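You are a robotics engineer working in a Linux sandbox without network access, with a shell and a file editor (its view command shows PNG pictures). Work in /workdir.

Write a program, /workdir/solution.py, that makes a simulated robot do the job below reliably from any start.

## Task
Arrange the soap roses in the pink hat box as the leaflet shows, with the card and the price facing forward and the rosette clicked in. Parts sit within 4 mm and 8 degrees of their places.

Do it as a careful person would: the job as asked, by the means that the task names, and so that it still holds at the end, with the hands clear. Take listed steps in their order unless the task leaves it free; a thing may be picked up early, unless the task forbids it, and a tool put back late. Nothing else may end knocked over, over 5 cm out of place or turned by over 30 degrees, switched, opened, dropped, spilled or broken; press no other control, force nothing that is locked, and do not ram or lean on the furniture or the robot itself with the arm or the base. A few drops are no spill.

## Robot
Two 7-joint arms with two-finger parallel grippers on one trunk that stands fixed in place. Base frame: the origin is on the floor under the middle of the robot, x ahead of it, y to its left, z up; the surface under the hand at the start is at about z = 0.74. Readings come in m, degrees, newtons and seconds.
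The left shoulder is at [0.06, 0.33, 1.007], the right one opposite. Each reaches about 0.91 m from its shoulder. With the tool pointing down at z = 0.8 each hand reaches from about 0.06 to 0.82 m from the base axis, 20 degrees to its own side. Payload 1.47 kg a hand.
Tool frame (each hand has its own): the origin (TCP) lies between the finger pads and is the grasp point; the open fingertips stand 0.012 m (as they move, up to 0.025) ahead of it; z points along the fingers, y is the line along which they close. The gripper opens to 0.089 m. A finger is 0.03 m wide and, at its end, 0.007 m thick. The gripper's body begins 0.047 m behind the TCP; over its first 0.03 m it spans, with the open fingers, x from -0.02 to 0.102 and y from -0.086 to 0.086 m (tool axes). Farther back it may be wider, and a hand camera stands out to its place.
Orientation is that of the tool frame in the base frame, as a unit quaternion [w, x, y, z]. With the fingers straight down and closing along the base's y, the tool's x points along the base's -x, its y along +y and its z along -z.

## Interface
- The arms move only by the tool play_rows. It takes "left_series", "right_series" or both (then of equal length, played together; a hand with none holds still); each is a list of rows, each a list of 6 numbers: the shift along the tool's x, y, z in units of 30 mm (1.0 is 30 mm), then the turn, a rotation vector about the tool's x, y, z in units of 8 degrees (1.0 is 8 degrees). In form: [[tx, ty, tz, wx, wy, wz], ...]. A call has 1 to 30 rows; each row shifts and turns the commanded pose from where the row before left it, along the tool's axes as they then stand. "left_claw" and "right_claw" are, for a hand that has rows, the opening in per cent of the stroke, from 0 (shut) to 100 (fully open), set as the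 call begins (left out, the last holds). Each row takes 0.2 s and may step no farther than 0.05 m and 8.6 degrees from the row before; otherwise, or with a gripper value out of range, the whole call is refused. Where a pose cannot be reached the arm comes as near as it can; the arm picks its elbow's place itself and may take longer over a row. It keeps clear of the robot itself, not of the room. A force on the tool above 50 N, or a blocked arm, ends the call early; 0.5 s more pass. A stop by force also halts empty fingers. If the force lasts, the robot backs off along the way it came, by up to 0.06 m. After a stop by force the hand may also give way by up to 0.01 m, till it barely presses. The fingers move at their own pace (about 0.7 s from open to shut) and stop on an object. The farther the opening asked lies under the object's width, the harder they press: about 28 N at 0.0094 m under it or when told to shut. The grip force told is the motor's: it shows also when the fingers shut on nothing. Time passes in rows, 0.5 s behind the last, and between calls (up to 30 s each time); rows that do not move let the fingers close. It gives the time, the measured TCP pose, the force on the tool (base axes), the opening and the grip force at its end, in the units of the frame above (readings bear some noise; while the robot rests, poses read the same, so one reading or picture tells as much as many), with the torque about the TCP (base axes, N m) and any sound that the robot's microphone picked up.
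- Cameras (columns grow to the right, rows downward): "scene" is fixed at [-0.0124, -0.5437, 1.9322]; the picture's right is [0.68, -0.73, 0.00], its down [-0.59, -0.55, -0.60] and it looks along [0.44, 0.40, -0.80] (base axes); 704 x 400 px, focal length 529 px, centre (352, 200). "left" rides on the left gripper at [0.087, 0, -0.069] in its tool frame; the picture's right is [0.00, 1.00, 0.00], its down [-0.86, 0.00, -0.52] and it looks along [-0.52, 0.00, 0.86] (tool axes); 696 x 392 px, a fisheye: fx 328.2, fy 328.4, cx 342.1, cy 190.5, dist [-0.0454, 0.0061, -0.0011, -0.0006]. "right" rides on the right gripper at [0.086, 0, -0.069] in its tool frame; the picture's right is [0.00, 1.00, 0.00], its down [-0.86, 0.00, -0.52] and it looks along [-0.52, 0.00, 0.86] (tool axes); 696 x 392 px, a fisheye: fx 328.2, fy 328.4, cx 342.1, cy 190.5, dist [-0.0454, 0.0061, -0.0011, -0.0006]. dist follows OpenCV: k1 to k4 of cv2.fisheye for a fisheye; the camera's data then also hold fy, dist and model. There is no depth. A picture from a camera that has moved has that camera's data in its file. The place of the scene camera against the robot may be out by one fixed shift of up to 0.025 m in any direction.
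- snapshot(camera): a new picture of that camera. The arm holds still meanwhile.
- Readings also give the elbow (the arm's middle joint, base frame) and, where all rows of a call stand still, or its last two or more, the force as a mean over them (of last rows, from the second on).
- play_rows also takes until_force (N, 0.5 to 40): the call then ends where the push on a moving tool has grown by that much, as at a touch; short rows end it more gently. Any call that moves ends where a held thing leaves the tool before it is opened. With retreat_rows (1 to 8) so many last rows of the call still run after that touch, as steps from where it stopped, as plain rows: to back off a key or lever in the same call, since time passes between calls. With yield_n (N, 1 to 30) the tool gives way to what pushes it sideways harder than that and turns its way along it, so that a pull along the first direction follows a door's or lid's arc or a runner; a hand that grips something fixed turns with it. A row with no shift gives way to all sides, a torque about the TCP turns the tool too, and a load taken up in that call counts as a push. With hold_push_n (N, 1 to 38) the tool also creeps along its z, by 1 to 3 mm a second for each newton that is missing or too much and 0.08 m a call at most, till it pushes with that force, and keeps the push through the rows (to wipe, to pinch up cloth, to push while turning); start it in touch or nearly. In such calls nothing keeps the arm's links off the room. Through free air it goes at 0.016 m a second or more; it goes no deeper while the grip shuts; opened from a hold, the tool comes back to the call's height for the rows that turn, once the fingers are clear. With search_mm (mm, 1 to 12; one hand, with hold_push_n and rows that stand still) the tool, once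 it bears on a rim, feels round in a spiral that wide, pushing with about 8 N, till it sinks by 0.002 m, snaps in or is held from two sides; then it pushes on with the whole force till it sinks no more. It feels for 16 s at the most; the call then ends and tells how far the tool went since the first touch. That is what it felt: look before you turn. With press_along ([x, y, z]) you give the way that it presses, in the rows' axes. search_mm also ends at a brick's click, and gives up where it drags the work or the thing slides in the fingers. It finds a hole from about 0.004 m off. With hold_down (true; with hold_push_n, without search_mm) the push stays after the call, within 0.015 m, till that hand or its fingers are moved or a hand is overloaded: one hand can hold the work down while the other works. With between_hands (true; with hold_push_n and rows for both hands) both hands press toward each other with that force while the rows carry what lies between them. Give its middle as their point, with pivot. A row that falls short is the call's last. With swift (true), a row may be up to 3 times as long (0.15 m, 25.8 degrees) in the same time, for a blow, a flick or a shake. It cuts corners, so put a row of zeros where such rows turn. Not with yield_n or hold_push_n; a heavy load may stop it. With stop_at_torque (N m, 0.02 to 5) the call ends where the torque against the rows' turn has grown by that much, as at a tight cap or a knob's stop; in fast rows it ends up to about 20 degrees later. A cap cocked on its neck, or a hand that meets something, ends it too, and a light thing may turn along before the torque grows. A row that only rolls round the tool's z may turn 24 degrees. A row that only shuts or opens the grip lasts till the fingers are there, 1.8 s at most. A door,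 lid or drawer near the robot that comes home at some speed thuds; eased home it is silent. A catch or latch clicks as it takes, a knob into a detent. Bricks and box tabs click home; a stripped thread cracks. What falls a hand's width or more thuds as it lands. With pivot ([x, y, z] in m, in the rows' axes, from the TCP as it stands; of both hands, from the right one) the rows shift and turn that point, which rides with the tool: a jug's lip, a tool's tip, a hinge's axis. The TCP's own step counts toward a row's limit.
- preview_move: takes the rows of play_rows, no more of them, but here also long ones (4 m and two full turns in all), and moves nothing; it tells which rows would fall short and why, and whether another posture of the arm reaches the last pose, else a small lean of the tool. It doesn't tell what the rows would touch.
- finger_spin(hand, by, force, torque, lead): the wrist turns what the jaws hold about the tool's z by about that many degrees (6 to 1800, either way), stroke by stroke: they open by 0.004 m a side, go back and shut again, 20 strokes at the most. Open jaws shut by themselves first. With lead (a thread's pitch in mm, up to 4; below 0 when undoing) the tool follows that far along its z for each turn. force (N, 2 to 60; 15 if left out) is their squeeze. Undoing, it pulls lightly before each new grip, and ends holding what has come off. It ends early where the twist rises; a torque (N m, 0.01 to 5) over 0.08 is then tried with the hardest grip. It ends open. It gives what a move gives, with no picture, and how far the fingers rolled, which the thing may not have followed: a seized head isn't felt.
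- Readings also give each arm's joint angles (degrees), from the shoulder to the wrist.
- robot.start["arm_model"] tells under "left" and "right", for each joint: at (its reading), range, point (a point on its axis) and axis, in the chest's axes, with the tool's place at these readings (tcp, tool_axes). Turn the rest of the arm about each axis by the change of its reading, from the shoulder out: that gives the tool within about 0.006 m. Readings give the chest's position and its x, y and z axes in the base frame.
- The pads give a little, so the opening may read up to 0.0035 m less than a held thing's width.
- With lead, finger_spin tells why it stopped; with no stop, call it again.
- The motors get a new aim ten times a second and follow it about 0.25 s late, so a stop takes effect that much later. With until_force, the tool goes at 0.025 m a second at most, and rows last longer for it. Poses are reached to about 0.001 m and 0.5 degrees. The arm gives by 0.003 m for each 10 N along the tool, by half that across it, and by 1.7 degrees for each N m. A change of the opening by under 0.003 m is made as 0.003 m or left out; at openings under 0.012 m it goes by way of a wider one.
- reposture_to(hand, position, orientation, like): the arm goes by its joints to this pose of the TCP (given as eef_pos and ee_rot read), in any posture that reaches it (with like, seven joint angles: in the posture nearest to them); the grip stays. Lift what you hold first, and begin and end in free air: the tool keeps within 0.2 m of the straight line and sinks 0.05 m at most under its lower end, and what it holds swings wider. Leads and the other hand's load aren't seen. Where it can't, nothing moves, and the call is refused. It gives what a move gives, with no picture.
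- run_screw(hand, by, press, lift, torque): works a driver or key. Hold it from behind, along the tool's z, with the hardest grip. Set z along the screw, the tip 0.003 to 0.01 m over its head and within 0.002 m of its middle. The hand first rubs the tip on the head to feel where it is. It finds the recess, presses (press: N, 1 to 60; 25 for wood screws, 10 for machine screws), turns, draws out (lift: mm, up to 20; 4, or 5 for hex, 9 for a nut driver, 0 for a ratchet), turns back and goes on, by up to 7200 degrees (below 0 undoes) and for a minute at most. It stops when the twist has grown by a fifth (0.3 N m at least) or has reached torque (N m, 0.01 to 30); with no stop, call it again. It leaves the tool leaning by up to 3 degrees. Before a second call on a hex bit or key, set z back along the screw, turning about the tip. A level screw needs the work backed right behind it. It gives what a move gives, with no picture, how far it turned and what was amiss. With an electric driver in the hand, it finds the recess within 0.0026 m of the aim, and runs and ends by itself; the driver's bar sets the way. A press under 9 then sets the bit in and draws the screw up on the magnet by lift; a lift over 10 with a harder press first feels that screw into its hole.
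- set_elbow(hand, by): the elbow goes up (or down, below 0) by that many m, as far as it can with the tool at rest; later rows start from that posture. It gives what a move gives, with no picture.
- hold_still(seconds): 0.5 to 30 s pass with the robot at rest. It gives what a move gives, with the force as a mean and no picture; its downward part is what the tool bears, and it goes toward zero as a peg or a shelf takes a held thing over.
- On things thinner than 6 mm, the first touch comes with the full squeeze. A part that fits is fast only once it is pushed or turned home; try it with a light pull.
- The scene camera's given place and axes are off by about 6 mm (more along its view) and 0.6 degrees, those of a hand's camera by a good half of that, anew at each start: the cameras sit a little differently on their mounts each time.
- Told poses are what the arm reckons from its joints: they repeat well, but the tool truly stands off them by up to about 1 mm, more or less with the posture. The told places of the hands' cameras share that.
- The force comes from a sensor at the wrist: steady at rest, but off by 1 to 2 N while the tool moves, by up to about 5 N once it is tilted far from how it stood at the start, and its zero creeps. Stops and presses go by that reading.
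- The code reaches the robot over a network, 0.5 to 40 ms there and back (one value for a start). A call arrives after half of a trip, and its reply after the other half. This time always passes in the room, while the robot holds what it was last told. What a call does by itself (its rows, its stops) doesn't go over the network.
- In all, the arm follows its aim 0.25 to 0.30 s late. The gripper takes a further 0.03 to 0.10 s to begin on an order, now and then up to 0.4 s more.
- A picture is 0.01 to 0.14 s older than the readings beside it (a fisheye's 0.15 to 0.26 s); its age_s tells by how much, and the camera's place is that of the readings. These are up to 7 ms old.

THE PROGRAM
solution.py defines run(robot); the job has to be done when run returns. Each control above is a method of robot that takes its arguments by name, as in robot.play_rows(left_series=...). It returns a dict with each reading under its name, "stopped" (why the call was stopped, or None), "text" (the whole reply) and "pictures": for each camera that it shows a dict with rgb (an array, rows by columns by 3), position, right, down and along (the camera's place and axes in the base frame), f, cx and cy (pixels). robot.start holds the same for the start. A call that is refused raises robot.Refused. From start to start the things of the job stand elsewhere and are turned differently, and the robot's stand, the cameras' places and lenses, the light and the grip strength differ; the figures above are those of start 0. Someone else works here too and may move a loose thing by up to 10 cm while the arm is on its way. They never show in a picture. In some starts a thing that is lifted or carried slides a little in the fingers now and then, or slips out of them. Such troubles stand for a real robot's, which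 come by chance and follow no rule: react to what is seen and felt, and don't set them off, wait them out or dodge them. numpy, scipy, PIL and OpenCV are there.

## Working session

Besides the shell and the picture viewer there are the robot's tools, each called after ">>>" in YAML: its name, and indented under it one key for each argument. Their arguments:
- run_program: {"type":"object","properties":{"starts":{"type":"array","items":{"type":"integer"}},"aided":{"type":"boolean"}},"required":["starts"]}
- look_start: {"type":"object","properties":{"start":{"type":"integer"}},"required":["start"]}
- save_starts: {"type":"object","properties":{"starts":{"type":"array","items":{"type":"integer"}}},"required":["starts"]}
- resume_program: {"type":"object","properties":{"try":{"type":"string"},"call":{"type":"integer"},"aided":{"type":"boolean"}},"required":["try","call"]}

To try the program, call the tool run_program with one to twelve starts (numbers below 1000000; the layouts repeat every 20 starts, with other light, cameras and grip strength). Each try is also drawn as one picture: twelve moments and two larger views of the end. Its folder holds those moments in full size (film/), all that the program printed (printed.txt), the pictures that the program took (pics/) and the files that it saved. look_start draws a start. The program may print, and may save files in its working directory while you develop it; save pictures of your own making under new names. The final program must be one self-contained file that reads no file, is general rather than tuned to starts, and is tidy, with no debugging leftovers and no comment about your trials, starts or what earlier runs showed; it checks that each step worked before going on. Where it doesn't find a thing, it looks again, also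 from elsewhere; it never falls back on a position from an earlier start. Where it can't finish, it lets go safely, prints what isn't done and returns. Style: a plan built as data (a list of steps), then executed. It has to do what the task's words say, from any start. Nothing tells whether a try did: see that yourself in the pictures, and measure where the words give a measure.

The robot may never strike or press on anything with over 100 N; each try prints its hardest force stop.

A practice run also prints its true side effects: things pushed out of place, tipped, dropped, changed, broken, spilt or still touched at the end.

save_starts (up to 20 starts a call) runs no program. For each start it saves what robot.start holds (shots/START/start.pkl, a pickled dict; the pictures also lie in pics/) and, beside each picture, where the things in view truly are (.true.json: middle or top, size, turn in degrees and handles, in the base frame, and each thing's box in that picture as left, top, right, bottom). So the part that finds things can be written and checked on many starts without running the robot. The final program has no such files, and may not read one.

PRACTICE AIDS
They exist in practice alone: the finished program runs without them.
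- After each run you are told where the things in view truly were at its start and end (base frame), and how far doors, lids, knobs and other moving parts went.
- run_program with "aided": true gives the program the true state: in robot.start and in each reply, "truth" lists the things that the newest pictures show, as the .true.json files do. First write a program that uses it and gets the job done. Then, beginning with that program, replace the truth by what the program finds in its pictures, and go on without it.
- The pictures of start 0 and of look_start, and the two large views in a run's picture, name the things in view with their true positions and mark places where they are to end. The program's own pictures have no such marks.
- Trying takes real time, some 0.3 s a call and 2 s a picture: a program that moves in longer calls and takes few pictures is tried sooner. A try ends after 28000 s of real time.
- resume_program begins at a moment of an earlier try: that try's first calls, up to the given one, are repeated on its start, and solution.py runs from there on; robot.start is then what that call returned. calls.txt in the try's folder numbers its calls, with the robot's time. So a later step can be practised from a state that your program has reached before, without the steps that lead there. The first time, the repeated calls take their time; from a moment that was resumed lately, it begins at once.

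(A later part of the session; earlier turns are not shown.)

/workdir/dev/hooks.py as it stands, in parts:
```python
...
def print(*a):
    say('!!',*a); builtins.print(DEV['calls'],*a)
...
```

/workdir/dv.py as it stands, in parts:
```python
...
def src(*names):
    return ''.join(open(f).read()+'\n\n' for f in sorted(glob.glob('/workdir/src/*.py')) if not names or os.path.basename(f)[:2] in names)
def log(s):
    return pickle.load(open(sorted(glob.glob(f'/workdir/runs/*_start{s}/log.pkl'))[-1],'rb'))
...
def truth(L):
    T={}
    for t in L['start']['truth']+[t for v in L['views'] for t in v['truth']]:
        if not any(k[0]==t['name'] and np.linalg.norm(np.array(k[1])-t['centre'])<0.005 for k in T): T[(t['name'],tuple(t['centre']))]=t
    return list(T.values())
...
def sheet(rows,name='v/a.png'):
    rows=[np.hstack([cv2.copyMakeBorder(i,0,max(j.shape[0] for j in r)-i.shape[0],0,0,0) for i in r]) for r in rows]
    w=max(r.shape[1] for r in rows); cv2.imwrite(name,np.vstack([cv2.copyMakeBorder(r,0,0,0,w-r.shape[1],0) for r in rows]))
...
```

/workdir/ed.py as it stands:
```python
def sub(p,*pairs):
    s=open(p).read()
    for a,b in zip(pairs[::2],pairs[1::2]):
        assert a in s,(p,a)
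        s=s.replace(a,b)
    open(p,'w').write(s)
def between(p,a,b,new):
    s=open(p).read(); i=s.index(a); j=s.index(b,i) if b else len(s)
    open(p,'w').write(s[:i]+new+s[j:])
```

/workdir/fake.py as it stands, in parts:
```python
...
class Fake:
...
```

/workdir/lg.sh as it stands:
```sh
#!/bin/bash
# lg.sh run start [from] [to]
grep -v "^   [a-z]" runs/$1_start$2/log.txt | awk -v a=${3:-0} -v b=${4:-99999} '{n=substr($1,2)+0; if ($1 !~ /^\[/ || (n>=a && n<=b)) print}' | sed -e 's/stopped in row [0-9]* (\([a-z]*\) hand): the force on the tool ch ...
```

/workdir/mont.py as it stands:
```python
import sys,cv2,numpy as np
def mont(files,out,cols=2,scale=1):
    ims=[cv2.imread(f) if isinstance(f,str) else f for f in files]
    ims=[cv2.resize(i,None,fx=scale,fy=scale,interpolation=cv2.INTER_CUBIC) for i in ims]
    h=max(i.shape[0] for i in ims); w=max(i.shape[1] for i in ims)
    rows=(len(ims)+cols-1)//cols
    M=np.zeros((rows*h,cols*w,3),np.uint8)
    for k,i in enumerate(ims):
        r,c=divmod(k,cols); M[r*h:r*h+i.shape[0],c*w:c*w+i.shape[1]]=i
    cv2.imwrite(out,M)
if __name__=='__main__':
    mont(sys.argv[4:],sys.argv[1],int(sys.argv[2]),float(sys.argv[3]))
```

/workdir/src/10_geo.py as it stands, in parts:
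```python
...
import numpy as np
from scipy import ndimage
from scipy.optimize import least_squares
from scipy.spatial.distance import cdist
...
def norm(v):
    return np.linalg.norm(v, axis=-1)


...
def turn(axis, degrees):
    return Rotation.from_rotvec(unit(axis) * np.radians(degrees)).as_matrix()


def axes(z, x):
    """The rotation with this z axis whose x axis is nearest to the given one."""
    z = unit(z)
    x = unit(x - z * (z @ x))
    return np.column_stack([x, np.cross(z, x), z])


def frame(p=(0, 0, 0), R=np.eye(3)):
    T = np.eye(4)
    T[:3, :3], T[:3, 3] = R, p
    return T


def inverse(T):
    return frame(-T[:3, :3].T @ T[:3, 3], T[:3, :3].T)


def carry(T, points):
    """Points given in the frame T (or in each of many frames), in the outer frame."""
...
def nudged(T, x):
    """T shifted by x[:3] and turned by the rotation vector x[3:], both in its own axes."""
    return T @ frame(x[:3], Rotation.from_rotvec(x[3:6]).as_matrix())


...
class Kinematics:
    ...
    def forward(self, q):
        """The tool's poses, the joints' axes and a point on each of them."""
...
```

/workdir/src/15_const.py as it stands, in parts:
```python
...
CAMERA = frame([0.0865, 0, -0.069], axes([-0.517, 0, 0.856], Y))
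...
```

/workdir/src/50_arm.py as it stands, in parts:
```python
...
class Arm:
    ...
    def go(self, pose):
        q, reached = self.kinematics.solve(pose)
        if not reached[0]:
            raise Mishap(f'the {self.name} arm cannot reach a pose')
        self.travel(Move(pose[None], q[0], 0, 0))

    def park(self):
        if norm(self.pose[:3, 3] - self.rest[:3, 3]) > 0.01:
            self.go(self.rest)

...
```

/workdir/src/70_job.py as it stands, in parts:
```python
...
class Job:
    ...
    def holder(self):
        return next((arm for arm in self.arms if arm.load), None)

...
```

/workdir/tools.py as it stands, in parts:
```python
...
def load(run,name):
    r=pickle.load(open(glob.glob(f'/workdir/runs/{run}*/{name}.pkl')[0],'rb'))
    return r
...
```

View /workdir/runs/021_start47/film.png

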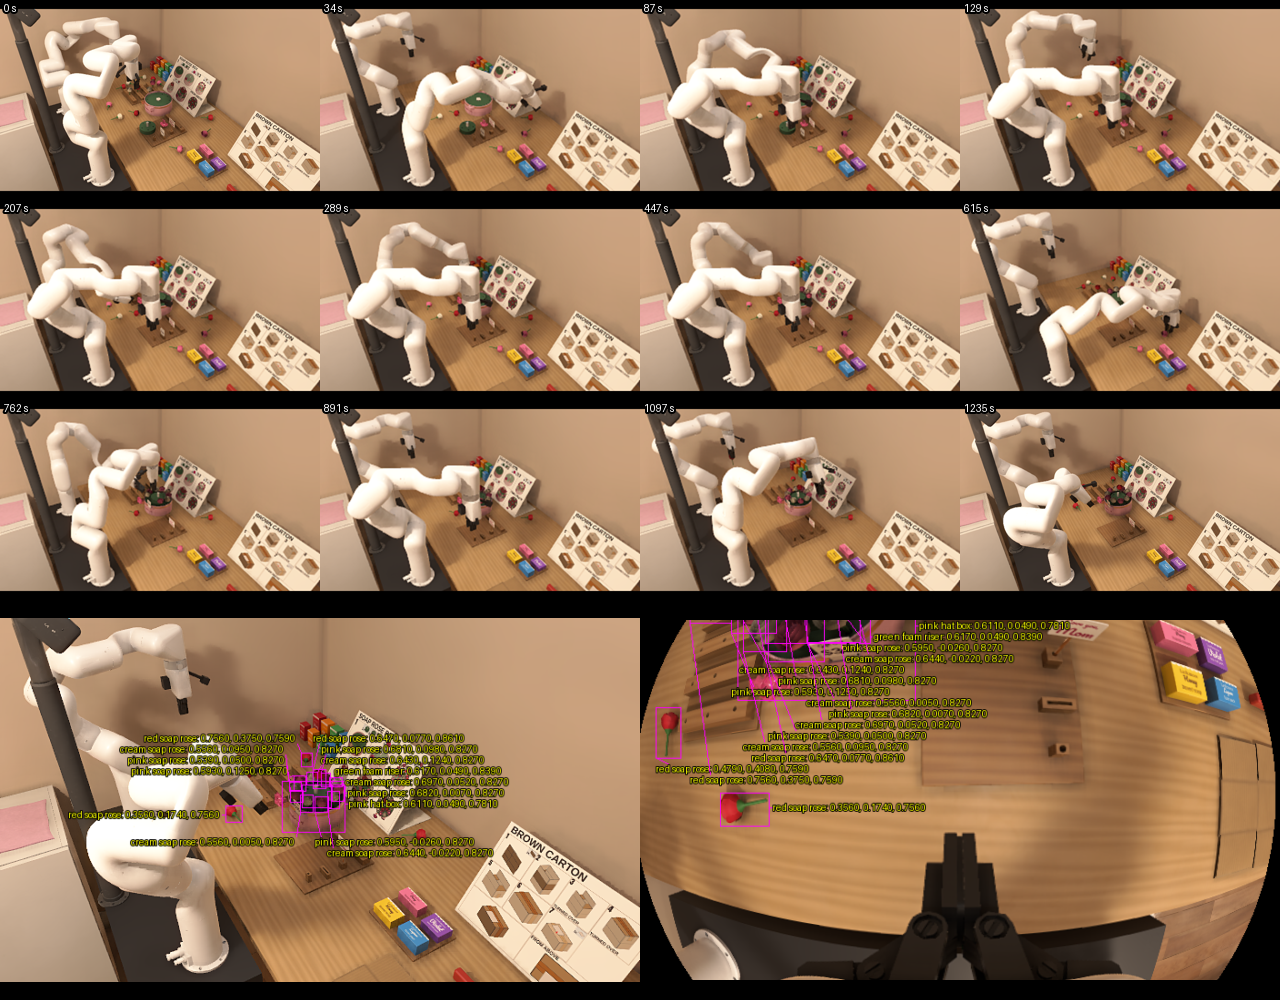

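```bash
cd /workdir && python - <<'E'
from dv import *
exec(src('10'))
B=frame([.6,0,.8],turn(Z,170))
for k in range(40):
    pose=nudged(B,np.r_[.001,0,0,0,0,.01]); B=pose@inverse(B)@B
    if k>28: print(k,'%.1e'%(np.linalg.det(B)-1),end='; ')
E
echo; ./lg.sh 021 45 0 10 | cut -c1-260; head -8 runs/021_start45/calls.txt; ./lg.sh 021 45 450 467 | cut -c1-220;  echo; ./lg.sh 021 48 505 690 | cut -c1-200; echo; ./lg.sh 021 51 580 600 | cut -c1-200; tail -1 runs/021_start49/truth.txt | python -c "
import json,sys
for t in json.load(sys.stdin)[2]: print(t)" | cut -c1-200 | tail -7
```

```text
29 -1.5e-01; 30 -3.8e-01; 31 -7.6e-01; 32 -9.9e-01; 33 -1.0e+00; 34 -1.0e+00; 35 -1.0e+00; 36 -1.0e+00; 37 -1.0e+00; 38 -1.0e+00; 39 -1.0e+00; 
[3 6s 4r] stop: reposture_to stopped (left hand): the arm was blocked; the commanded pose is now the measured one None [-0.3, -0.1, -0.2] [-0.1, -0.1, 0.1]
[3 6s 4r] !! look over the bench: the left arm was stopped on its way: stopped (left hand): the arm was blocked; the commanded pose is now the measured one
[4 8s 6r] stop: reposture_to stopped (left hand): the arm was blocked; the commanded pose is now the measured one None [-0.1, 0.1, 0.1] [-0.1, -0.1, 0.0]
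[4 8s 6r] !! look over the bench: the left arm was stopped on its way: stopped (left hand): the arm was blocked; the commanded pose is now the measured one
[5 9s 8r] stop: reposture_to stopped (left hand): the arm was blocked; the commanded pose is now the measured one None [0.2, 0.2, 0.1] [-0.1, -0.1, 0.0]
[5 9s 8r] !! look over the bench: the left arm was stopped on its way: stopped (left hand): the arm was blocked; the commanded pose is now the measured one
1 1.5 s play_rows
2 4.5 s reposture_to
3 5.7 s reposture_to
4 7.5 s reposture_to
5 9.4 s reposture_to
6 12.1 s reposture_to
7 13.1 s hold_still
8 13.1 s snapshot
[451 684s 700r] slide right 5.0 to [ 0.5555 -0.0979 0.8858] short 0.9 ang 0.3
[455 687s 703r] box (6, 0) [-0.3 -2.2 0. ] 0.03
[455 687s 703r] fit fit_0455_34.jpg pink at [ 0.5555 -0.0962 0.8289] moved [ 0.3 1.4 -0.4] [-0. -0. -0.] match [[0.86]] true-est pink soap rose [-1.5 1.2 -1.9]
[455 687s 705r] PLAN rose cream [ 0.0647 -0.047 ] (([0.4375, 0.2864, 0.7532]), 'lying', 'left', 'stem', 0.024, (3.3))
[462 698s 714r] fit fit_0462_35.jpg cream at [0.437 0.2869 0.7523] moved [-1. 0.1 -0.5] [-4.6 -1.2 -0. ] match [[0.92, 0.9], [0.88, 0.79]] true-est cream soap rose [-0. -1.9 0.7]
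[464 702s 717r] stop: play_rows touch None [-0.3, 0.7, 0.5] [-0.5, 0.1, 0.1]
[464 702s 717r] slide left 4 to [0.4473 0.2694 0.7675] short 5.7 ang 0.1
[465 703s 718r] stop: play_rows touch None [-1.1, 0.7, 1.7] [-0.4, 0.0, 0.2]
[465 703s 718r] slide left 4 to [0.4473 0.2694 0.7675] short 5.7 ang 0.1
[466 704s 718r] !! cream rose in outer hole 9: the fingers met something at the cream rose

[505 790s 795r] claw left 0.0 0.0049
[511 799s 805r] fit fit_0511_40.jpg cream at [0.3913 0.0791 0.9403] moved [-0. 1.3 -1.5] [0.4 0.3 0.1] match [[0.94]] true-est cream soap rose [-1.3 -0.1 -0.3]
[515 807s 812r] claw right 0.033 0.04
[525 821s 827r] box (7, 0) [ 0.5 -1.1 0.1] -0.55
[525 821s 827r] box (8, 0) [-0.6 2.1 1. ] 0.67
[525 821s 827r] fit fit_0525_41.jpg stem at [0.5337 0.0077 0.9287] moved [ 0.6 -0.1 -0.7] [0. 0.7 0. ] match [[0.62]] true-est cream soap rose [ 1.3 -0.7 -0.7]
[527 829s 837r] slide right 5.0 to [0.5316 0.0049 0.8859] short 1.4 ang 1.3
[531 832s 841r] box (5, 0) [-0.1 -0.4 -0.1] 0.13
[531 832s 841r] fit fit_0531_42.jpg cream at [0.535 0.0073 0.8284] moved [-0.5 0.9 -0.3] [ 0. -0. -0.] match [[1.0]] true-est cream soap rose [ 2. 2.7 -1.4]
[531 832s 842r] PLAN rose pink [0.08 0. ] (([ 0.5376, -0.3713, 0.759 ]), 'lying', 'right', 'stem', 0.024, (1.4))
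[538 842s 851r] fit fit_0538_43.jpg pink at [ 0.5363 -0.3708 0.7601] moved [ 1.1 -0.3 1.4] [-1. -1.8 0. ] match [[0.79, 0.82], [0.9, 0.87]] true-est pink soap rose [-1.3 -0.2 -1.1]
[541 848s 855r] claw right 0.0 0.0049
[543 852s 859r] stop: reposture_to stopped (right hand): the held thing left the tool; the commanded pose is now the measured one thud [-0.5, 0.6, 0.0] [0.1, 0.9, 0.3]
[543 852s 859r] !! pink rose in outer hole 0: the pink rose slipped out of the fingers
[582 894s 903r] box (11, 4) [-0. 1.8 -1.3] 0.29
[582 894s 903r] TRACK True [0.6034 0.0487 0.8098] 174.8
[582 894s 904r] STOCK 
[582 894s 907r] PLAN rose pink [0.08 0. ] (([ 0.5679, -0.1938, 0.759 ]), 'lying', 'right', 'stem', 0.024, (1.9))
[589 905s 920r] fit fit_0589_44.jpg pink at [ 0.5541 -0.1864 0.7711] moved [ 12.1 -1.1 -15.6] [-11.7 42.8 -0. ] match [[0.75, 0.17], [0.74, 0.93]] true-est pink soap rose [ 3.9 28.4 13.9]
[591 911s 925r] stop: play_rows touch None [-0.7, 0.4, -0.2] [1.4, -0.1, 2.4]
[591 911s 925r] slide right 4 to [ 0.5599 -0.1928 0.7987] short 11.5 ang 0.2
[592 912s 926r] stop: play_rows touch None [-0.4, 0.4, -0.1] [1.0, 0.0, 1.5]
[592 912s 926r] slide right 4 to [ 0.5599 -0.1928 0.7987] short 10.4 ang 0.7
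[593 914s 927r] !! pink rose in outer hole 0: the fingers met something at the pink rose
[632 954s 971r] box (9, 5) [-0. -0.1 1.4] -0.15
[632 954s 971r] TRACK True [0.6034 0.0486 0.8112] 174.7
[632 954s 972r] STOCK 
[632 954s 974r] PLAN rose pink [0.08 0. ] (([ 0.5574, -0.1532, 0.759 ]), 'lying', 'right', 'stem', 0.024, (1.4))
[639 966s 985r] fit fit_0639_45.jpg pink at [ 0.5615 -0.1565 0.7512] moved [-7.8 4.9 -1.9] [-14.1 -32.7 0. ] match [[0.07, 0.01], [0.86, 0.22]] true-est pink soap rose [-20.5 -36.5 37.8]
[639 966s 985r] !! pink rose in outer hole 0: the pink rose is not where it was expected
[678 1009s 1029r] box (0, 15) [-0.5 2.3 -0.7] 0.50
[678 1009s 1029r] TRACK False [0.6034 0.0486 0.8112] 174.9
[678 1009s 1031r] STOCK 
[678 1009s 1033r] PLAN rose pink [0.08 0. ] (([ 0.5606, -0.2002, 0.759 ]), 'lying', 'right', 'stem', 0.024, (2.2))
[685 1020s 1044r] fit fit_0685_46.jpg pink at [ 0.5524 -0.1988 0.7702] moved [11.2 1.4 -8.2] [-16.9 44.1 0. ] match [[0.22, 0.44], [0.94, 0.94]] true-est pink soap rose [-10.4 9.8 18.8]
[685 1020s 1044r] !! pink rose in outer hole 0: the pink rose is not where it was expected

[581 906s 973r] slide right 5.0 to [ 0.5544 -0.0055 0.8856] short 1.3 ang 0.0
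[585 909s 976r] box (8, 0) [-0.3 -1.6 -0.7] 0.74
[585 909s 976r] fit fit_0585_44.jpg cream at [ 0.5569 -0.0053 0.8295] moved [-0.6 1.1 -0.1] [-0. 0. 0.] match [[0.92]] true-est cream soap rose [ 4.1 2.3 -2.5]
[585 909s 978r] PLAN rose pink [0.08 0. ] (([ 0.6624, -0.3688, 0.759 ]), 'lying', 'right', 'stem', 0.024, (1.4))
[593 921s 988r] fit fit_0593_45.jpg pink at [ 0.6592 -0.3541 0.7518] moved [ -7.2 -6.5 -13.6] [-7.1 1.7 0. ] match [[0.92, 0.01], [0.95, 0.0]] true-est pink soap rose [ 68.8 -61.9 1.2]
[598 929s 993r] !! pink rose in outer hole 0: the fingers missed the pink rose
 File "solution.py", line 1892, in run
 try: _run(Spy(robot))
 ~~~~^^^^^^^^^^^^
 File "solution.py", line 1807, in run
 job.recover(step.place)
 ~~~~~~~~~~~^^^^^^^^^^^^
 File "solution.py", line 1743, in recover
 self.survey()
 ~~~~~~~~~~~^^
 File "solution.py", line 1323, in survey
 self.track_box(nearest_views(pictures, self.box.at, 4))
 ~~~~~~~~~~~~~~^^^^^^^^^^^^^^^^^^^^^^^^^^^^^^^^^^^^^^^^^
 File "solution.py", line 1847, in g
 r=f(s,*a,**k)
 File "solution.py", line 1407, in track_box
 score = sum(vote(pictures, colour, shifts + points).sum(1) for colour, points in marks)
 File "solution.py", line 1407, in <genexpr>
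 score = sum(vote(pictures, colour, shifts + points).sum(1) for colour, points in marks)
 ^^^^^^^^^^^^^^^^^^^^^^^^^^^^^^^^^^^^^^^^^^^
AttributeError: 'float' object has no attribute 'sum'

{'name': 'cream soap rose', 'centre': [0.678, -0.012, 0.827], 'size': [0.04, 0.039, 0.082], 'yaw': -146.0, 'tilt': 5, 'foot_top_z': [0.784, 0.87]}
{'name': 'pink soap rose', 'centre': [0.578, -0.092, 0.827], 'size': [0.04, 0.039, 0.082], 'yaw': 158.0, 'tilt': 5, 'foot_top_z': [0.784, 0.87]}
{'name': 'cream soap rose', 'centre': [0.63, -0.092, 0.827], 'size': [0.04, 0.039, 0.082], 'yaw': -6.0, 'tilt': 5, 'foot_top_z': [0.784, 0.87]}
{'name': 'red soap rose', 'centre': [0.332, -0.192, 0.753], 'size': [0.04, 0.039, 0.082], 'yaw': 174.0, 'tilt': 75, 'foot_top_z': [0.719, 0.787]}
{'name': 'red soap rose', 'centre': [0.397, 0.246, 0.759], 'size': [0.04, 0.039, 0.082], 'yaw': 18.0, 'tilt': 90, 'foot_top_z': [0.74, 0.779]}
{'name': 'red soap rose', 'centre': [0.633, -0.04, 0.861], 'size': [0.04, 0.039, 0.082], 'yaw': 83.0, 'tilt': 8, 'foot_top_z': [0.817, 0.906]}
{'name': 'red soap rose', 'centre': [0.629, 0.008, 0.861], 'size': [0.04, 0.039, 0.082], 'yaw': -114.0, 'tilt': 8, 'foot_top_z': [0.817, 0.906]}
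```

```bash
cd /workdir && cat > tr.py <<'E'
import json,sys,glob,collections,numpy as np
def T(run): return [json.loads(l) for l in open(f'runs/{run}/truth.txt')]
if __name__=='__main__':
    for f in sorted(glob.glob('runs/02[01]_*')):
        L=T(f[5:]); h=collections.defaultdict(list)
        for n,t,tr in L:
            for k in tr:
                if 'rose' in k['name'] and k.get('tilt',0)<20 and k['centre'][2]<.87:
                    key=(round(k['centre'][2],3),); h[key].append((k.get('tilt',0),round(k['centre'][0],2),round(k['centre'][1],2)))
        print(f[5:],{k[0]:dict(collections.Counter(x[0] for x in set(v))) for k,v in sorted(h.items()) if len(v)>8})
E
python tr.py; python - <<'E'
import pickle,glob,collections
c=collections.Counter()
for f in glob.glob('/workdir/shots/*/pics/*scene.true.json'):
    import json
    d=json.load(open(f)); d=d if isinstance(d,list) else d.get('things',d)
    for k in d:
        if 'rose' in k['name'] and k['centre'][2]>.78: c[k.get('tilt',0)]+=1
print(c)
E
```

```text
020_start41 {0.789: {3: 3, 2: 5}, 0.827: {2: 1, 5: 3}}
020_start43 {0.789: {2: 5, 4: 2, 3: 1}, 0.827: {4: 1, 5: 2}}
021_start44 {0.789: {4: 2, 3: 2, 2: 3}, 0.827: {5: 20, 4: 3, 3: 1}, 0.861: {5: 1, 7: 1, 6: 2, 8: 1, 9: 1}, 0.862: {9: 1, 2: 1, 7: 1}}
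021_start45 {0.789: {2: 3}, 0.827: {2: 1, 5: 12, 4: 4}}
021_start47 {0.789: {2: 4, 3: 2}, 0.827: {5: 16, 6: 1, 4: 7, 3: 1, 1: 1}, 0.861: {8: 2}}
021_start48 {0.789: {4: 1, 2: 4, 3: 2}, 0.827: {5: 10, 3: 1}}
021_start49 {0.789: {2: 2, 3: 3}, 0.827: {5: 11}, 0.861: {8: 2, 9: 1, 3: 1}}
021_start51 {0.789: {2: 5, 3: 2, 6: 1}, 0.827: {5: 15, 3: 1, 4: 1}}
Counter({2: 67, 3: 22})
```

```bash
cd /workdir && python - <<'E'
from tr import *
for r in ['021_start44','021_start47','021_start49']:
    last=None
    print(r)
    for n,t,tr in T(r):
        s=[(k['centre'],k.get('tilt',0),k['yaw']) for k in tr if 'red' in k['name'] and .85<k['centre'][2]<.87]
        rs=[k['centre'] for k in tr if 'riser' in k['name']]
        if s and s!=last: print('  ',n,round(t),s,rs); last=s
print()
for r in ['021_start49','021_start47']:
  seq=collections.defaultdict(list)
  for n,t,tr in T(r):
    for i,k in enumerate(tr):
        if 'rose' in k['name'] and abs(k['centre'][2]-.827)<.002:
            key=min(list(seq) or [None],key=lambda q: 9 if q is None else np.hypot(q[0]-k['centre'][0],q[1]-k['centre'][1]))
            if key is None or np.hypot(key[0]-k['centre'][0],key[1]-k['centre'][1])>.02: key=tuple(k['centre'][:2])
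            v=(k.get('tilt',0))
            if not seq[key] or seq[key][-1][1]!=v: seq[key].append((round(t),v))
  for k,v in seq.items(): print(r,k,v)
E
```

```text
021_start44
   588 923 [([0.615, 0.064, 0.868], 1, -159.0)] [[0.589, 0.039, 0.839]]
   589 924 [([0.614, 0.064, 0.862], 2, -158.0)] [[0.589, 0.039, 0.839]]
   629 993 [([0.612, 0.063, 0.861], 8, -157.0)] [[0.589, 0.039, 0.839]]
   630 994 [([0.612, 0.064, 0.861], 8, -157.0)] [[0.59, 0.039, 0.839]]
   631 998 [([0.612, 0.063, 0.861], 9, -158.0)] [[0.59, 0.038, 0.839]]
   632 999 [([0.611, 0.063, 0.862], 9, -161.0)] [[0.588, 0.039, 0.84]]
   633 1003 [([0.614, 0.061, 0.861], 8, -166.0)] [[0.589, 0.039, 0.839]]
   634 1004 [([0.614, 0.06, 0.861], 8, -166.0)] [[0.589, 0.039, 0.839]]
   635 1005 [([0.614, 0.061, 0.861], 8, -166.0)] [[0.589, 0.039, 0.839]]
   670 1065 [([0.614, 0.06, 0.861], 8, -166.0), ([0.576, 0.076, 0.861], 6, 78.0)] [[0.589, 0.039, 0.839]]
   671 1066 [([0.614, 0.061, 0.861], 8, -166.0), ([0.576, 0.076, 0.861], 5, 78.0)] [[0.589, 0.039, 0.839]]
   672 1068 [([0.614, 0.06, 0.861], 8, -167.0), ([0.576, 0.076, 0.861], 5, 78.0)] [[0.589, 0.039, 0.839]]
   673 1069 [([0.614, 0.06, 0.861], 9, -167.0), ([0.575, 0.077, 0.861], 6, 78.0)] [[0.589, 0.039, 0.839]]
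   674 1070 [([0.614, 0.061, 0.861], 9, -166.0), ([0.575, 0.077, 0.862], 7, 79.0)] [[0.59, 0.039, 0.839]]
   675 1072 [([0.613, 0.061, 0.861], 9, -166.0), ([0.575, 0.077, 0.861], 6, 79.0)] [[0.589, 0.039, 0.839]]
   676 1073 [([0.613, 0.061, 0.861], 9, -165.0), ([0.575, 0.077, 0.861], 7, 79.0)] [[0.589, 0.038, 0.839]]
   677 1074 [([0.614, 0.061, 0.861], 9, -165.0), ([0.575, 0.077, 0.861], 7, 80.0)] [[0.589, 0.039, 0.839]]
   678 1076 [([0.613, 0.062, 0.861], 9, -165.0), ([0.575, 0.077, 0.861], 7, 80.0)] [[0.589, 0.039, 0.839]]
   679 1078 [([0.612, 0.062, 0.86], 9, -164.0), ([0.574, 0.077, 0.861], 7, 83.0)] [[0.589, 0.039, 0.839]]
   680 1079 [([0.613, 0.063, 0.861], 8, -163.0), ([0.574, 0.078, 0.861], 7, 83.0)] [[0.589, 0.039, 0.839]]
   681 1081 [([0.613, 0.063, 0.861], 8, -163.0), ([0.574, 0.077, 0.861], 7, 83.0)] [[0.59, 0.039, 0.839]]
   682 1082 [([0.613, 0.062, 0.861], 8, -164.0), ([0.575, 0.077, 0.861], 7, 83.0)] [[0.59, 0.039, 0.839]]
   683 1083 [([0.613, 0.063, 0.861], 8, -163.0), ([0.574, 0.078, 0.861], 7, 83.0)] [[0.59, 0.04, 0.839]]
   684 1084 [([0.613, 0.063, 0.861], 8, -163.0)] [[0.59, 0.04, 0.839]]
021_start47
   582 882 [([0.646, 0.072, 0.869], 5, -72.0)] [[0.616, 0.046, 0.839]]
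   583 884 [([0.645, 0.074, 0.861], 8, -71.0)] [[0.616, 0.046, 0.839]]
   613 936 [([0.646, 0.077, 0.861], 8, -71.0)] [[0.616, 0.049, 0.839]]
   633 962 [([0.647, 0.077, 0.861], 8, -71.0)] [[0.617, 0.049, 0.839]]
021_start49
   593 923 [([0.627, 0.007, 0.867], 5, -115.0)] [[0.597, -0.018, 0.839]]
   594 924 [([0.629, 0.009, 0.861], 8, -115.0)] [[0.597, -0.018, 0.839]]
   610 944 [([0.411, -0.108, 0.869], 90, 91.0), ([0.629, 0.009, 0.861], 8, -115.0)] [[0.597, -0.018, 0.839]]
   611 949 [([0.629, 0.009, 0.861], 8, -115.0)] [[0.597, -0.018, 0.839]]
   634 990 [([0.631, -0.038, 0.861], 3, 83.0), ([0.63, 0.009, 0.861], 9, -114.0)] [[0.598, -0.018, 0.839]]
   635 992 [([0.633, -0.04, 0.861], 8, 83.0), ([0.63, 0.008, 0.861], 8, -114.0)] [[0.598, -0.018, 0.839]]
   636 993 [([0.633, -0.04, 0.861], 8, 83.0), ([0.629, 0.008, 0.861], 8, -114.0)] [[0.598, -0.018, 0.839]]

021_start49 (0.677, -0.012) [(323, 5)]
021_start49 (0.654, 0.034) [(396, 5)]
021_start49 (0.665, -0.061) [(464, 5)]
021_start49 (0.617, 0.062) [(502, 5)]
021_start49 (0.629, -0.091) [(565, 5)]
021_start49 (0.568, 0.053) [(628, 5)]
021_start49 (0.579, -0.092) [(694, 5)]
021_start49 (0.53, 0.024) [(756, 5)]
021_start49 (0.538, -0.071) [(815, 5)]
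021_start49 (0.523, -0.024) [(881, 5)]
021_start47 (0.696, 0.049) [(319, 5), (936, 4)]
021_start47 (0.679, 0.096) [(360, 4), (427, 5)]
021_start47 (0.679, 0.001) [(428, 4), (716, 5)]
021_start47 (0.641, 0.119) [(472, 4), (936, 5)]
021_start47 (0.645, -0.03) [(536, 5)]
021_start47 (0.59, 0.117) [(597, 3), (716, 5)]
021_start47 (0.594, -0.027) [(655, 5), (936, 6), (941, 5), (962, 1)]
021_start47 (0.554, 0.09) [(717, 4), (936, 5)]
021_start47 (0.553, -0.004) [(776, 5), (936, 4), (939, 5)]
021_start47 (0.536, 0.044) [(841, 5), (936, 4)]
021_start47 (0.384, 0.11) [(1025, 131)]
```

```bash
cd /workdir
python - <<'E'
from dv import *
from tr import T
print([k for k in T('021_start48')[-1][2] if 'pink soap' in k['name']][0])
fs=sorted(glob.glob('runs/021_start45/pics/*.png')); print(len(fs),fs[:3])
a=cv2.imread('runs/021_start45/film/'+sorted(os.listdir('runs/021_start45/film'))[0]); print(sorted(os.listdir('runs/021_start45/film')))
import json
def near(run,pt,lo,hi):
    out=[]
    for f in sorted(glob.glob(f'runs/{run}/pics/*.json')):
        if 'true' in f or 'scene' in f: continue
        n=int(os.path.basename(f).split('_')[0]); d=json.load(open(f))
        v=np.array(pt)-d['position']
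        if lo<=n<=hi and np.linalg.norm(v)<.24 and v@d['along']/np.linalg.norm(v)>.85: out.append(f[:-4]+'png')
    return out
A=near('021_start45',[.437,.285,.753],400,2000); B=near('021_start48',[.545,-.19,.79],560,2000); print(A,B)
sheet([[a,cv2.imread(A[0])],[cv2.imread(A[1]),cv2.imread(B[0])],[cv2.imread(B[1]),cv2.imread(B[-1])]])
E
head -c 1500 runs/021_start45/printed.txt | head -3 | cut -c1-200
```

```text
{'name': 'pink soap rose', 'centre': [0.542, -0.189, 0.789], 'size': [0.04, 0.039, 0.082], 'yaw': 111.0, 'tilt': 180, 'foot_top_z': [0.748, 0.83]}
425 ['runs/021_start45/pics/000_left.png', 'runs/021_start45/pics/000_right.png', 'runs/021_start45/pics/000_scene.png']
['00_0s.png', '01_48s.png', '02_101s.png', '03_203s.png', '04_320s.png', '05_494s.png', '06_684s.png', '07_843s.png', '08_1041s.png', '09_1421s.png', '10_1751s.png', '11_2057s.png']
['runs/021_start45/pics/509_left.png', 'runs/021_start45/pics/512_left.png', 'runs/021_start45/pics/560_left.png', 'runs/021_start45/pics/565_left.png', 'runs/021_start45/pics/651_right.png', 'runs/021_start45/pics/655_right.png', 'runs/021_start45/pics/704_right.png', 'runs/021_start45/pics/708_right.png', 'runs/021_start45/pics/800_left.png', 'runs/021_start45/pics/803_left.png'] ['runs/021_start48/pics/638_right.png', 'runs/021_start48/pics/642_right.png', 'runs/021_start48/pics/689_right.png', 'runs/021_start48/pics/693_right.png', 'runs/021_start48/pics/736_right.png', 'runs/021_start48/pics/740_right.png']
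3 look over the bench: the left arm was stopped on its way: stopped (left hand): the arm was blocked; the commanded pose is now the measured one
4 look over the bench: the left arm was stopped on its way: stopped (left hand): the arm was blocked; the commanded pose is now the measured one
5 look over the bench: the left arm was stopped on its way: stopped (left hand): the arm was blocked; the commanded pose is now the measured one
```

View /workdir/v/a.png

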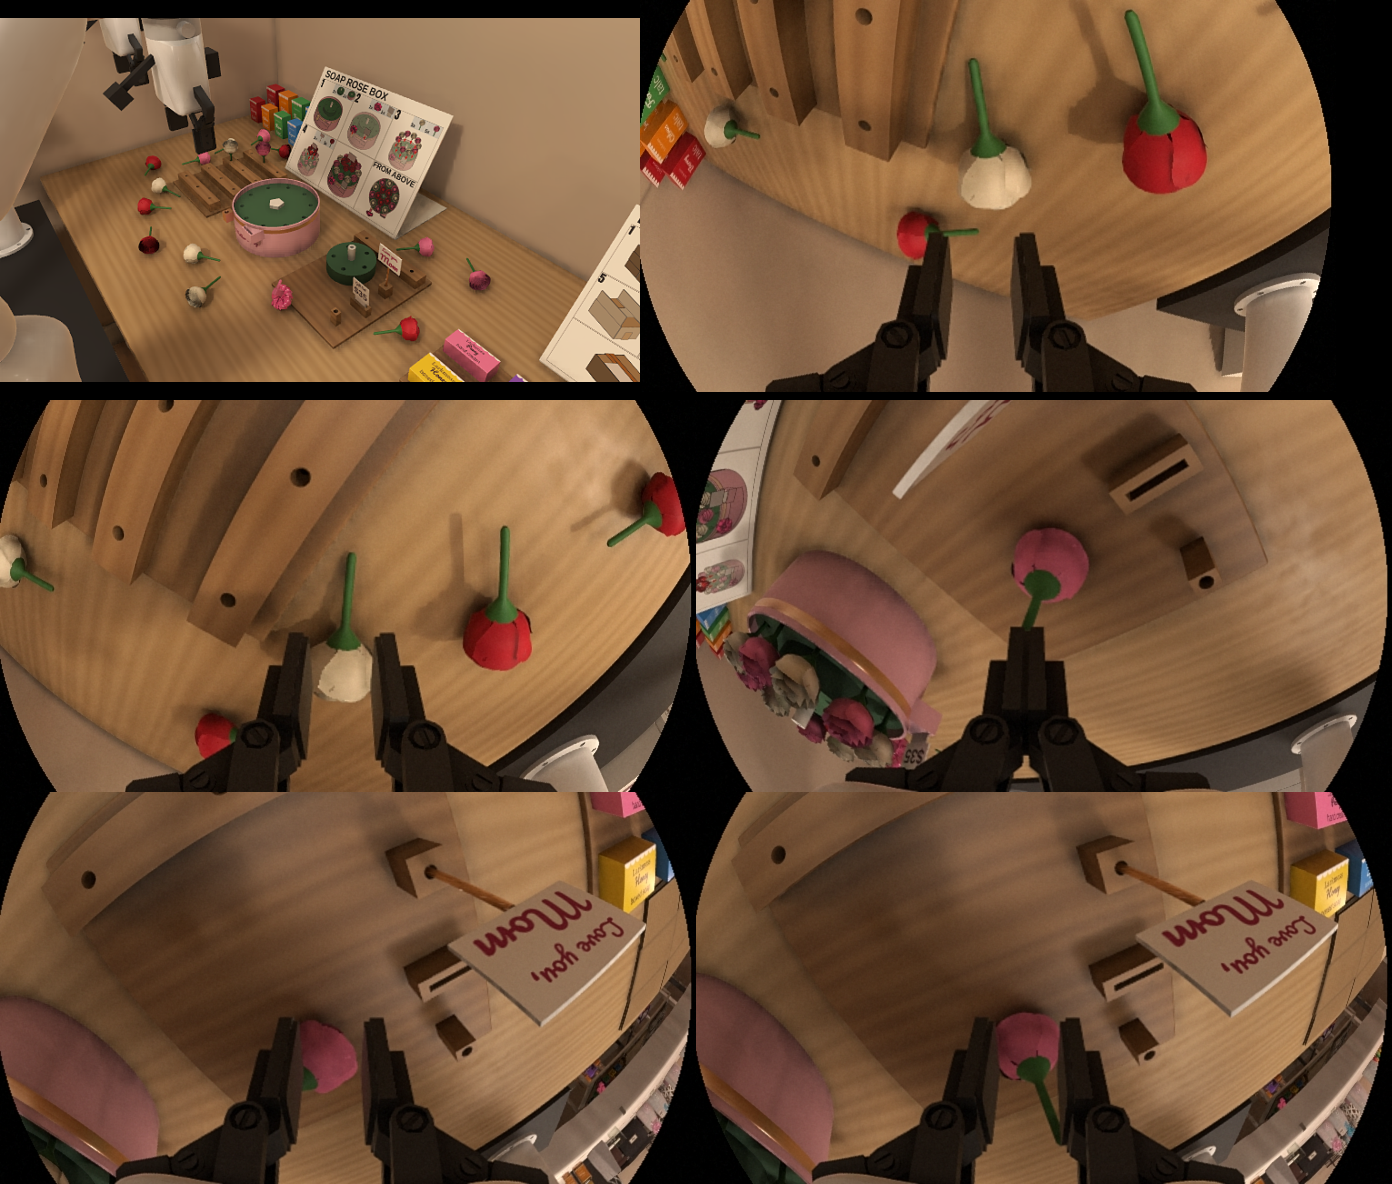

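>>> save_starts:
  starts: [45]

```text
shots/45: start.pkl, pics/000_scene.true.json, pics/000_right.true.json, pics/000_left.true.json
```

```bash
cd /workdir && python - <<'E'
from ed import *
sub('src/10_geo.py','''def inverse(T):
    return frame(-T[:3, :3].T @ T[:3, 3], T[:3, :3].T)


''','','from scipy import ndimage\n','from numpy.linalg import inv as inverse\nfrom scipy import ndimage\n')
E
python - <<'E'
from dv import *
import fake; from fake import *
for s in [45,25,5]:
    f=f'shots/{s}/start.pkl'
    st=pickle.load(open(f,'rb')) if os.path.exists(f) else log(s)['start']
    print(s,st['left_joint angles'],st['left_eef_pos'],st['left_elbow'],st['right_joint angles'],st['right_eef_pos'],st['chest position'])
st=pickle.load(open('shots/45/start.pkl','rb'))
robot=Fake(st); job=Job(robot,[])
f=robot.reposture_to
def g(**a):
    K=robot.K[a['hand']]; q0=np.radians(robot.st[a['hand']+'_joint angles']); q=np.linspace(q0,np.radians(a['like']),6)
    print(a['hand'],np.round(a['like']),np.round(a['position'],3)); T,d,p=K.forward(q); print(np.c_[T[:,:3,3],p[:,3],p[:,5]].round(2)); return f(**a)
robot.reposture_to=g
job.arms[1].park(); job.arms[0].go(frame([.37,.4,1.09], axes(-Z, -Y)) @ inverse(CAMERA))
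print(st['arm_model']['left']['range'])
E
```

```text
45 [83.9, -40.4, -45.9, 118.0, -27.8, 92.3, -135.5] [0.4018, 0.2296, 1.0895] [0.08, 0.4948, 1.2539] [61.8, -22.4, -22.5, 115.4, -8.4, 85.5, -138.5] [0.3706, -0.1261, 1.0991] [-0.0001, -0.0001, 1.0071]
25 [35.0, -27.5, -15.6, 118.4, -7.1, 88.2, -158.6] [0.3895, 0.2497, 1.1097] [-0.0059, 0.3931, 1.2899] [55.1, -10.1, -25.2, 112.7, -4.4, 76.5, -148.8] [0.444, -0.1302, 1.0522] [0.0, 0.0001, 1.007]
5 [78.3, -31.0, -43.8, 115.0, -21.0, 88.6, -140.5] [0.4137, 0.2078, 1.095] [0.0719, 0.4531, 1.2779] [49.6, -16.1, -11.3, 117.2, -3.3, 78.6, -140.6] [0.3801, -0.0935, 1.0637] [-0.0002, -0.0, 1.0069]
right [-25. -42.  -0. 134.   0.  88. -25.] [ 0.3  -0.44  1.08]
[[ 0.37 -0.13  1.1   0.05 -0.4   1.3   0.31 -0.18  1.35]
 [ 0.38 -0.2   1.1   0.01 -0.4   1.29  0.32 -0.24  1.35]
 [ 0.38 -0.27  1.1  -0.03 -0.39  1.29  0.31 -0.3   1.34]
 [ 0.36 -0.34  1.09 -0.06 -0.36  1.28  0.29 -0.35  1.34]
 [ 0.34 -0.39  1.09 -0.08 -0.32  1.27  0.26 -0.38  1.33]
 [ 0.3  -0.44  1.08 -0.08 -0.26  1.26  0.23 -0.41  1.33]]
left [-22. -70.   0. 172.  14.  50. -28.] [0.332 0.4   0.986]
[[ 0.4   0.23  1.09  0.08  0.5   1.25  0.35  0.28  1.34]
 [ 0.38  0.26  1.08  0.    0.51  1.24  0.3   0.34  1.32]
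 [ 0.35  0.28  1.07 -0.08  0.48  1.22  0.25  0.37  1.29]
 [ 0.34  0.3   1.06 -0.14  0.42  1.2   0.2   0.37  1.26]
 [ 0.34  0.34  1.03 -0.18  0.34  1.18  0.17  0.37  1.22]
 [ 0.33  0.4   0.99 -0.18  0.23  1.16  0.15  0.36  1.16]]
[[-175.0, 175.0], [-116.0, 118.0], [-175.0, 175.0], [-3.0, 181.0], [-175.0, 175.0], [-95.0, 178.0], [-175.0, 175.0]]
```

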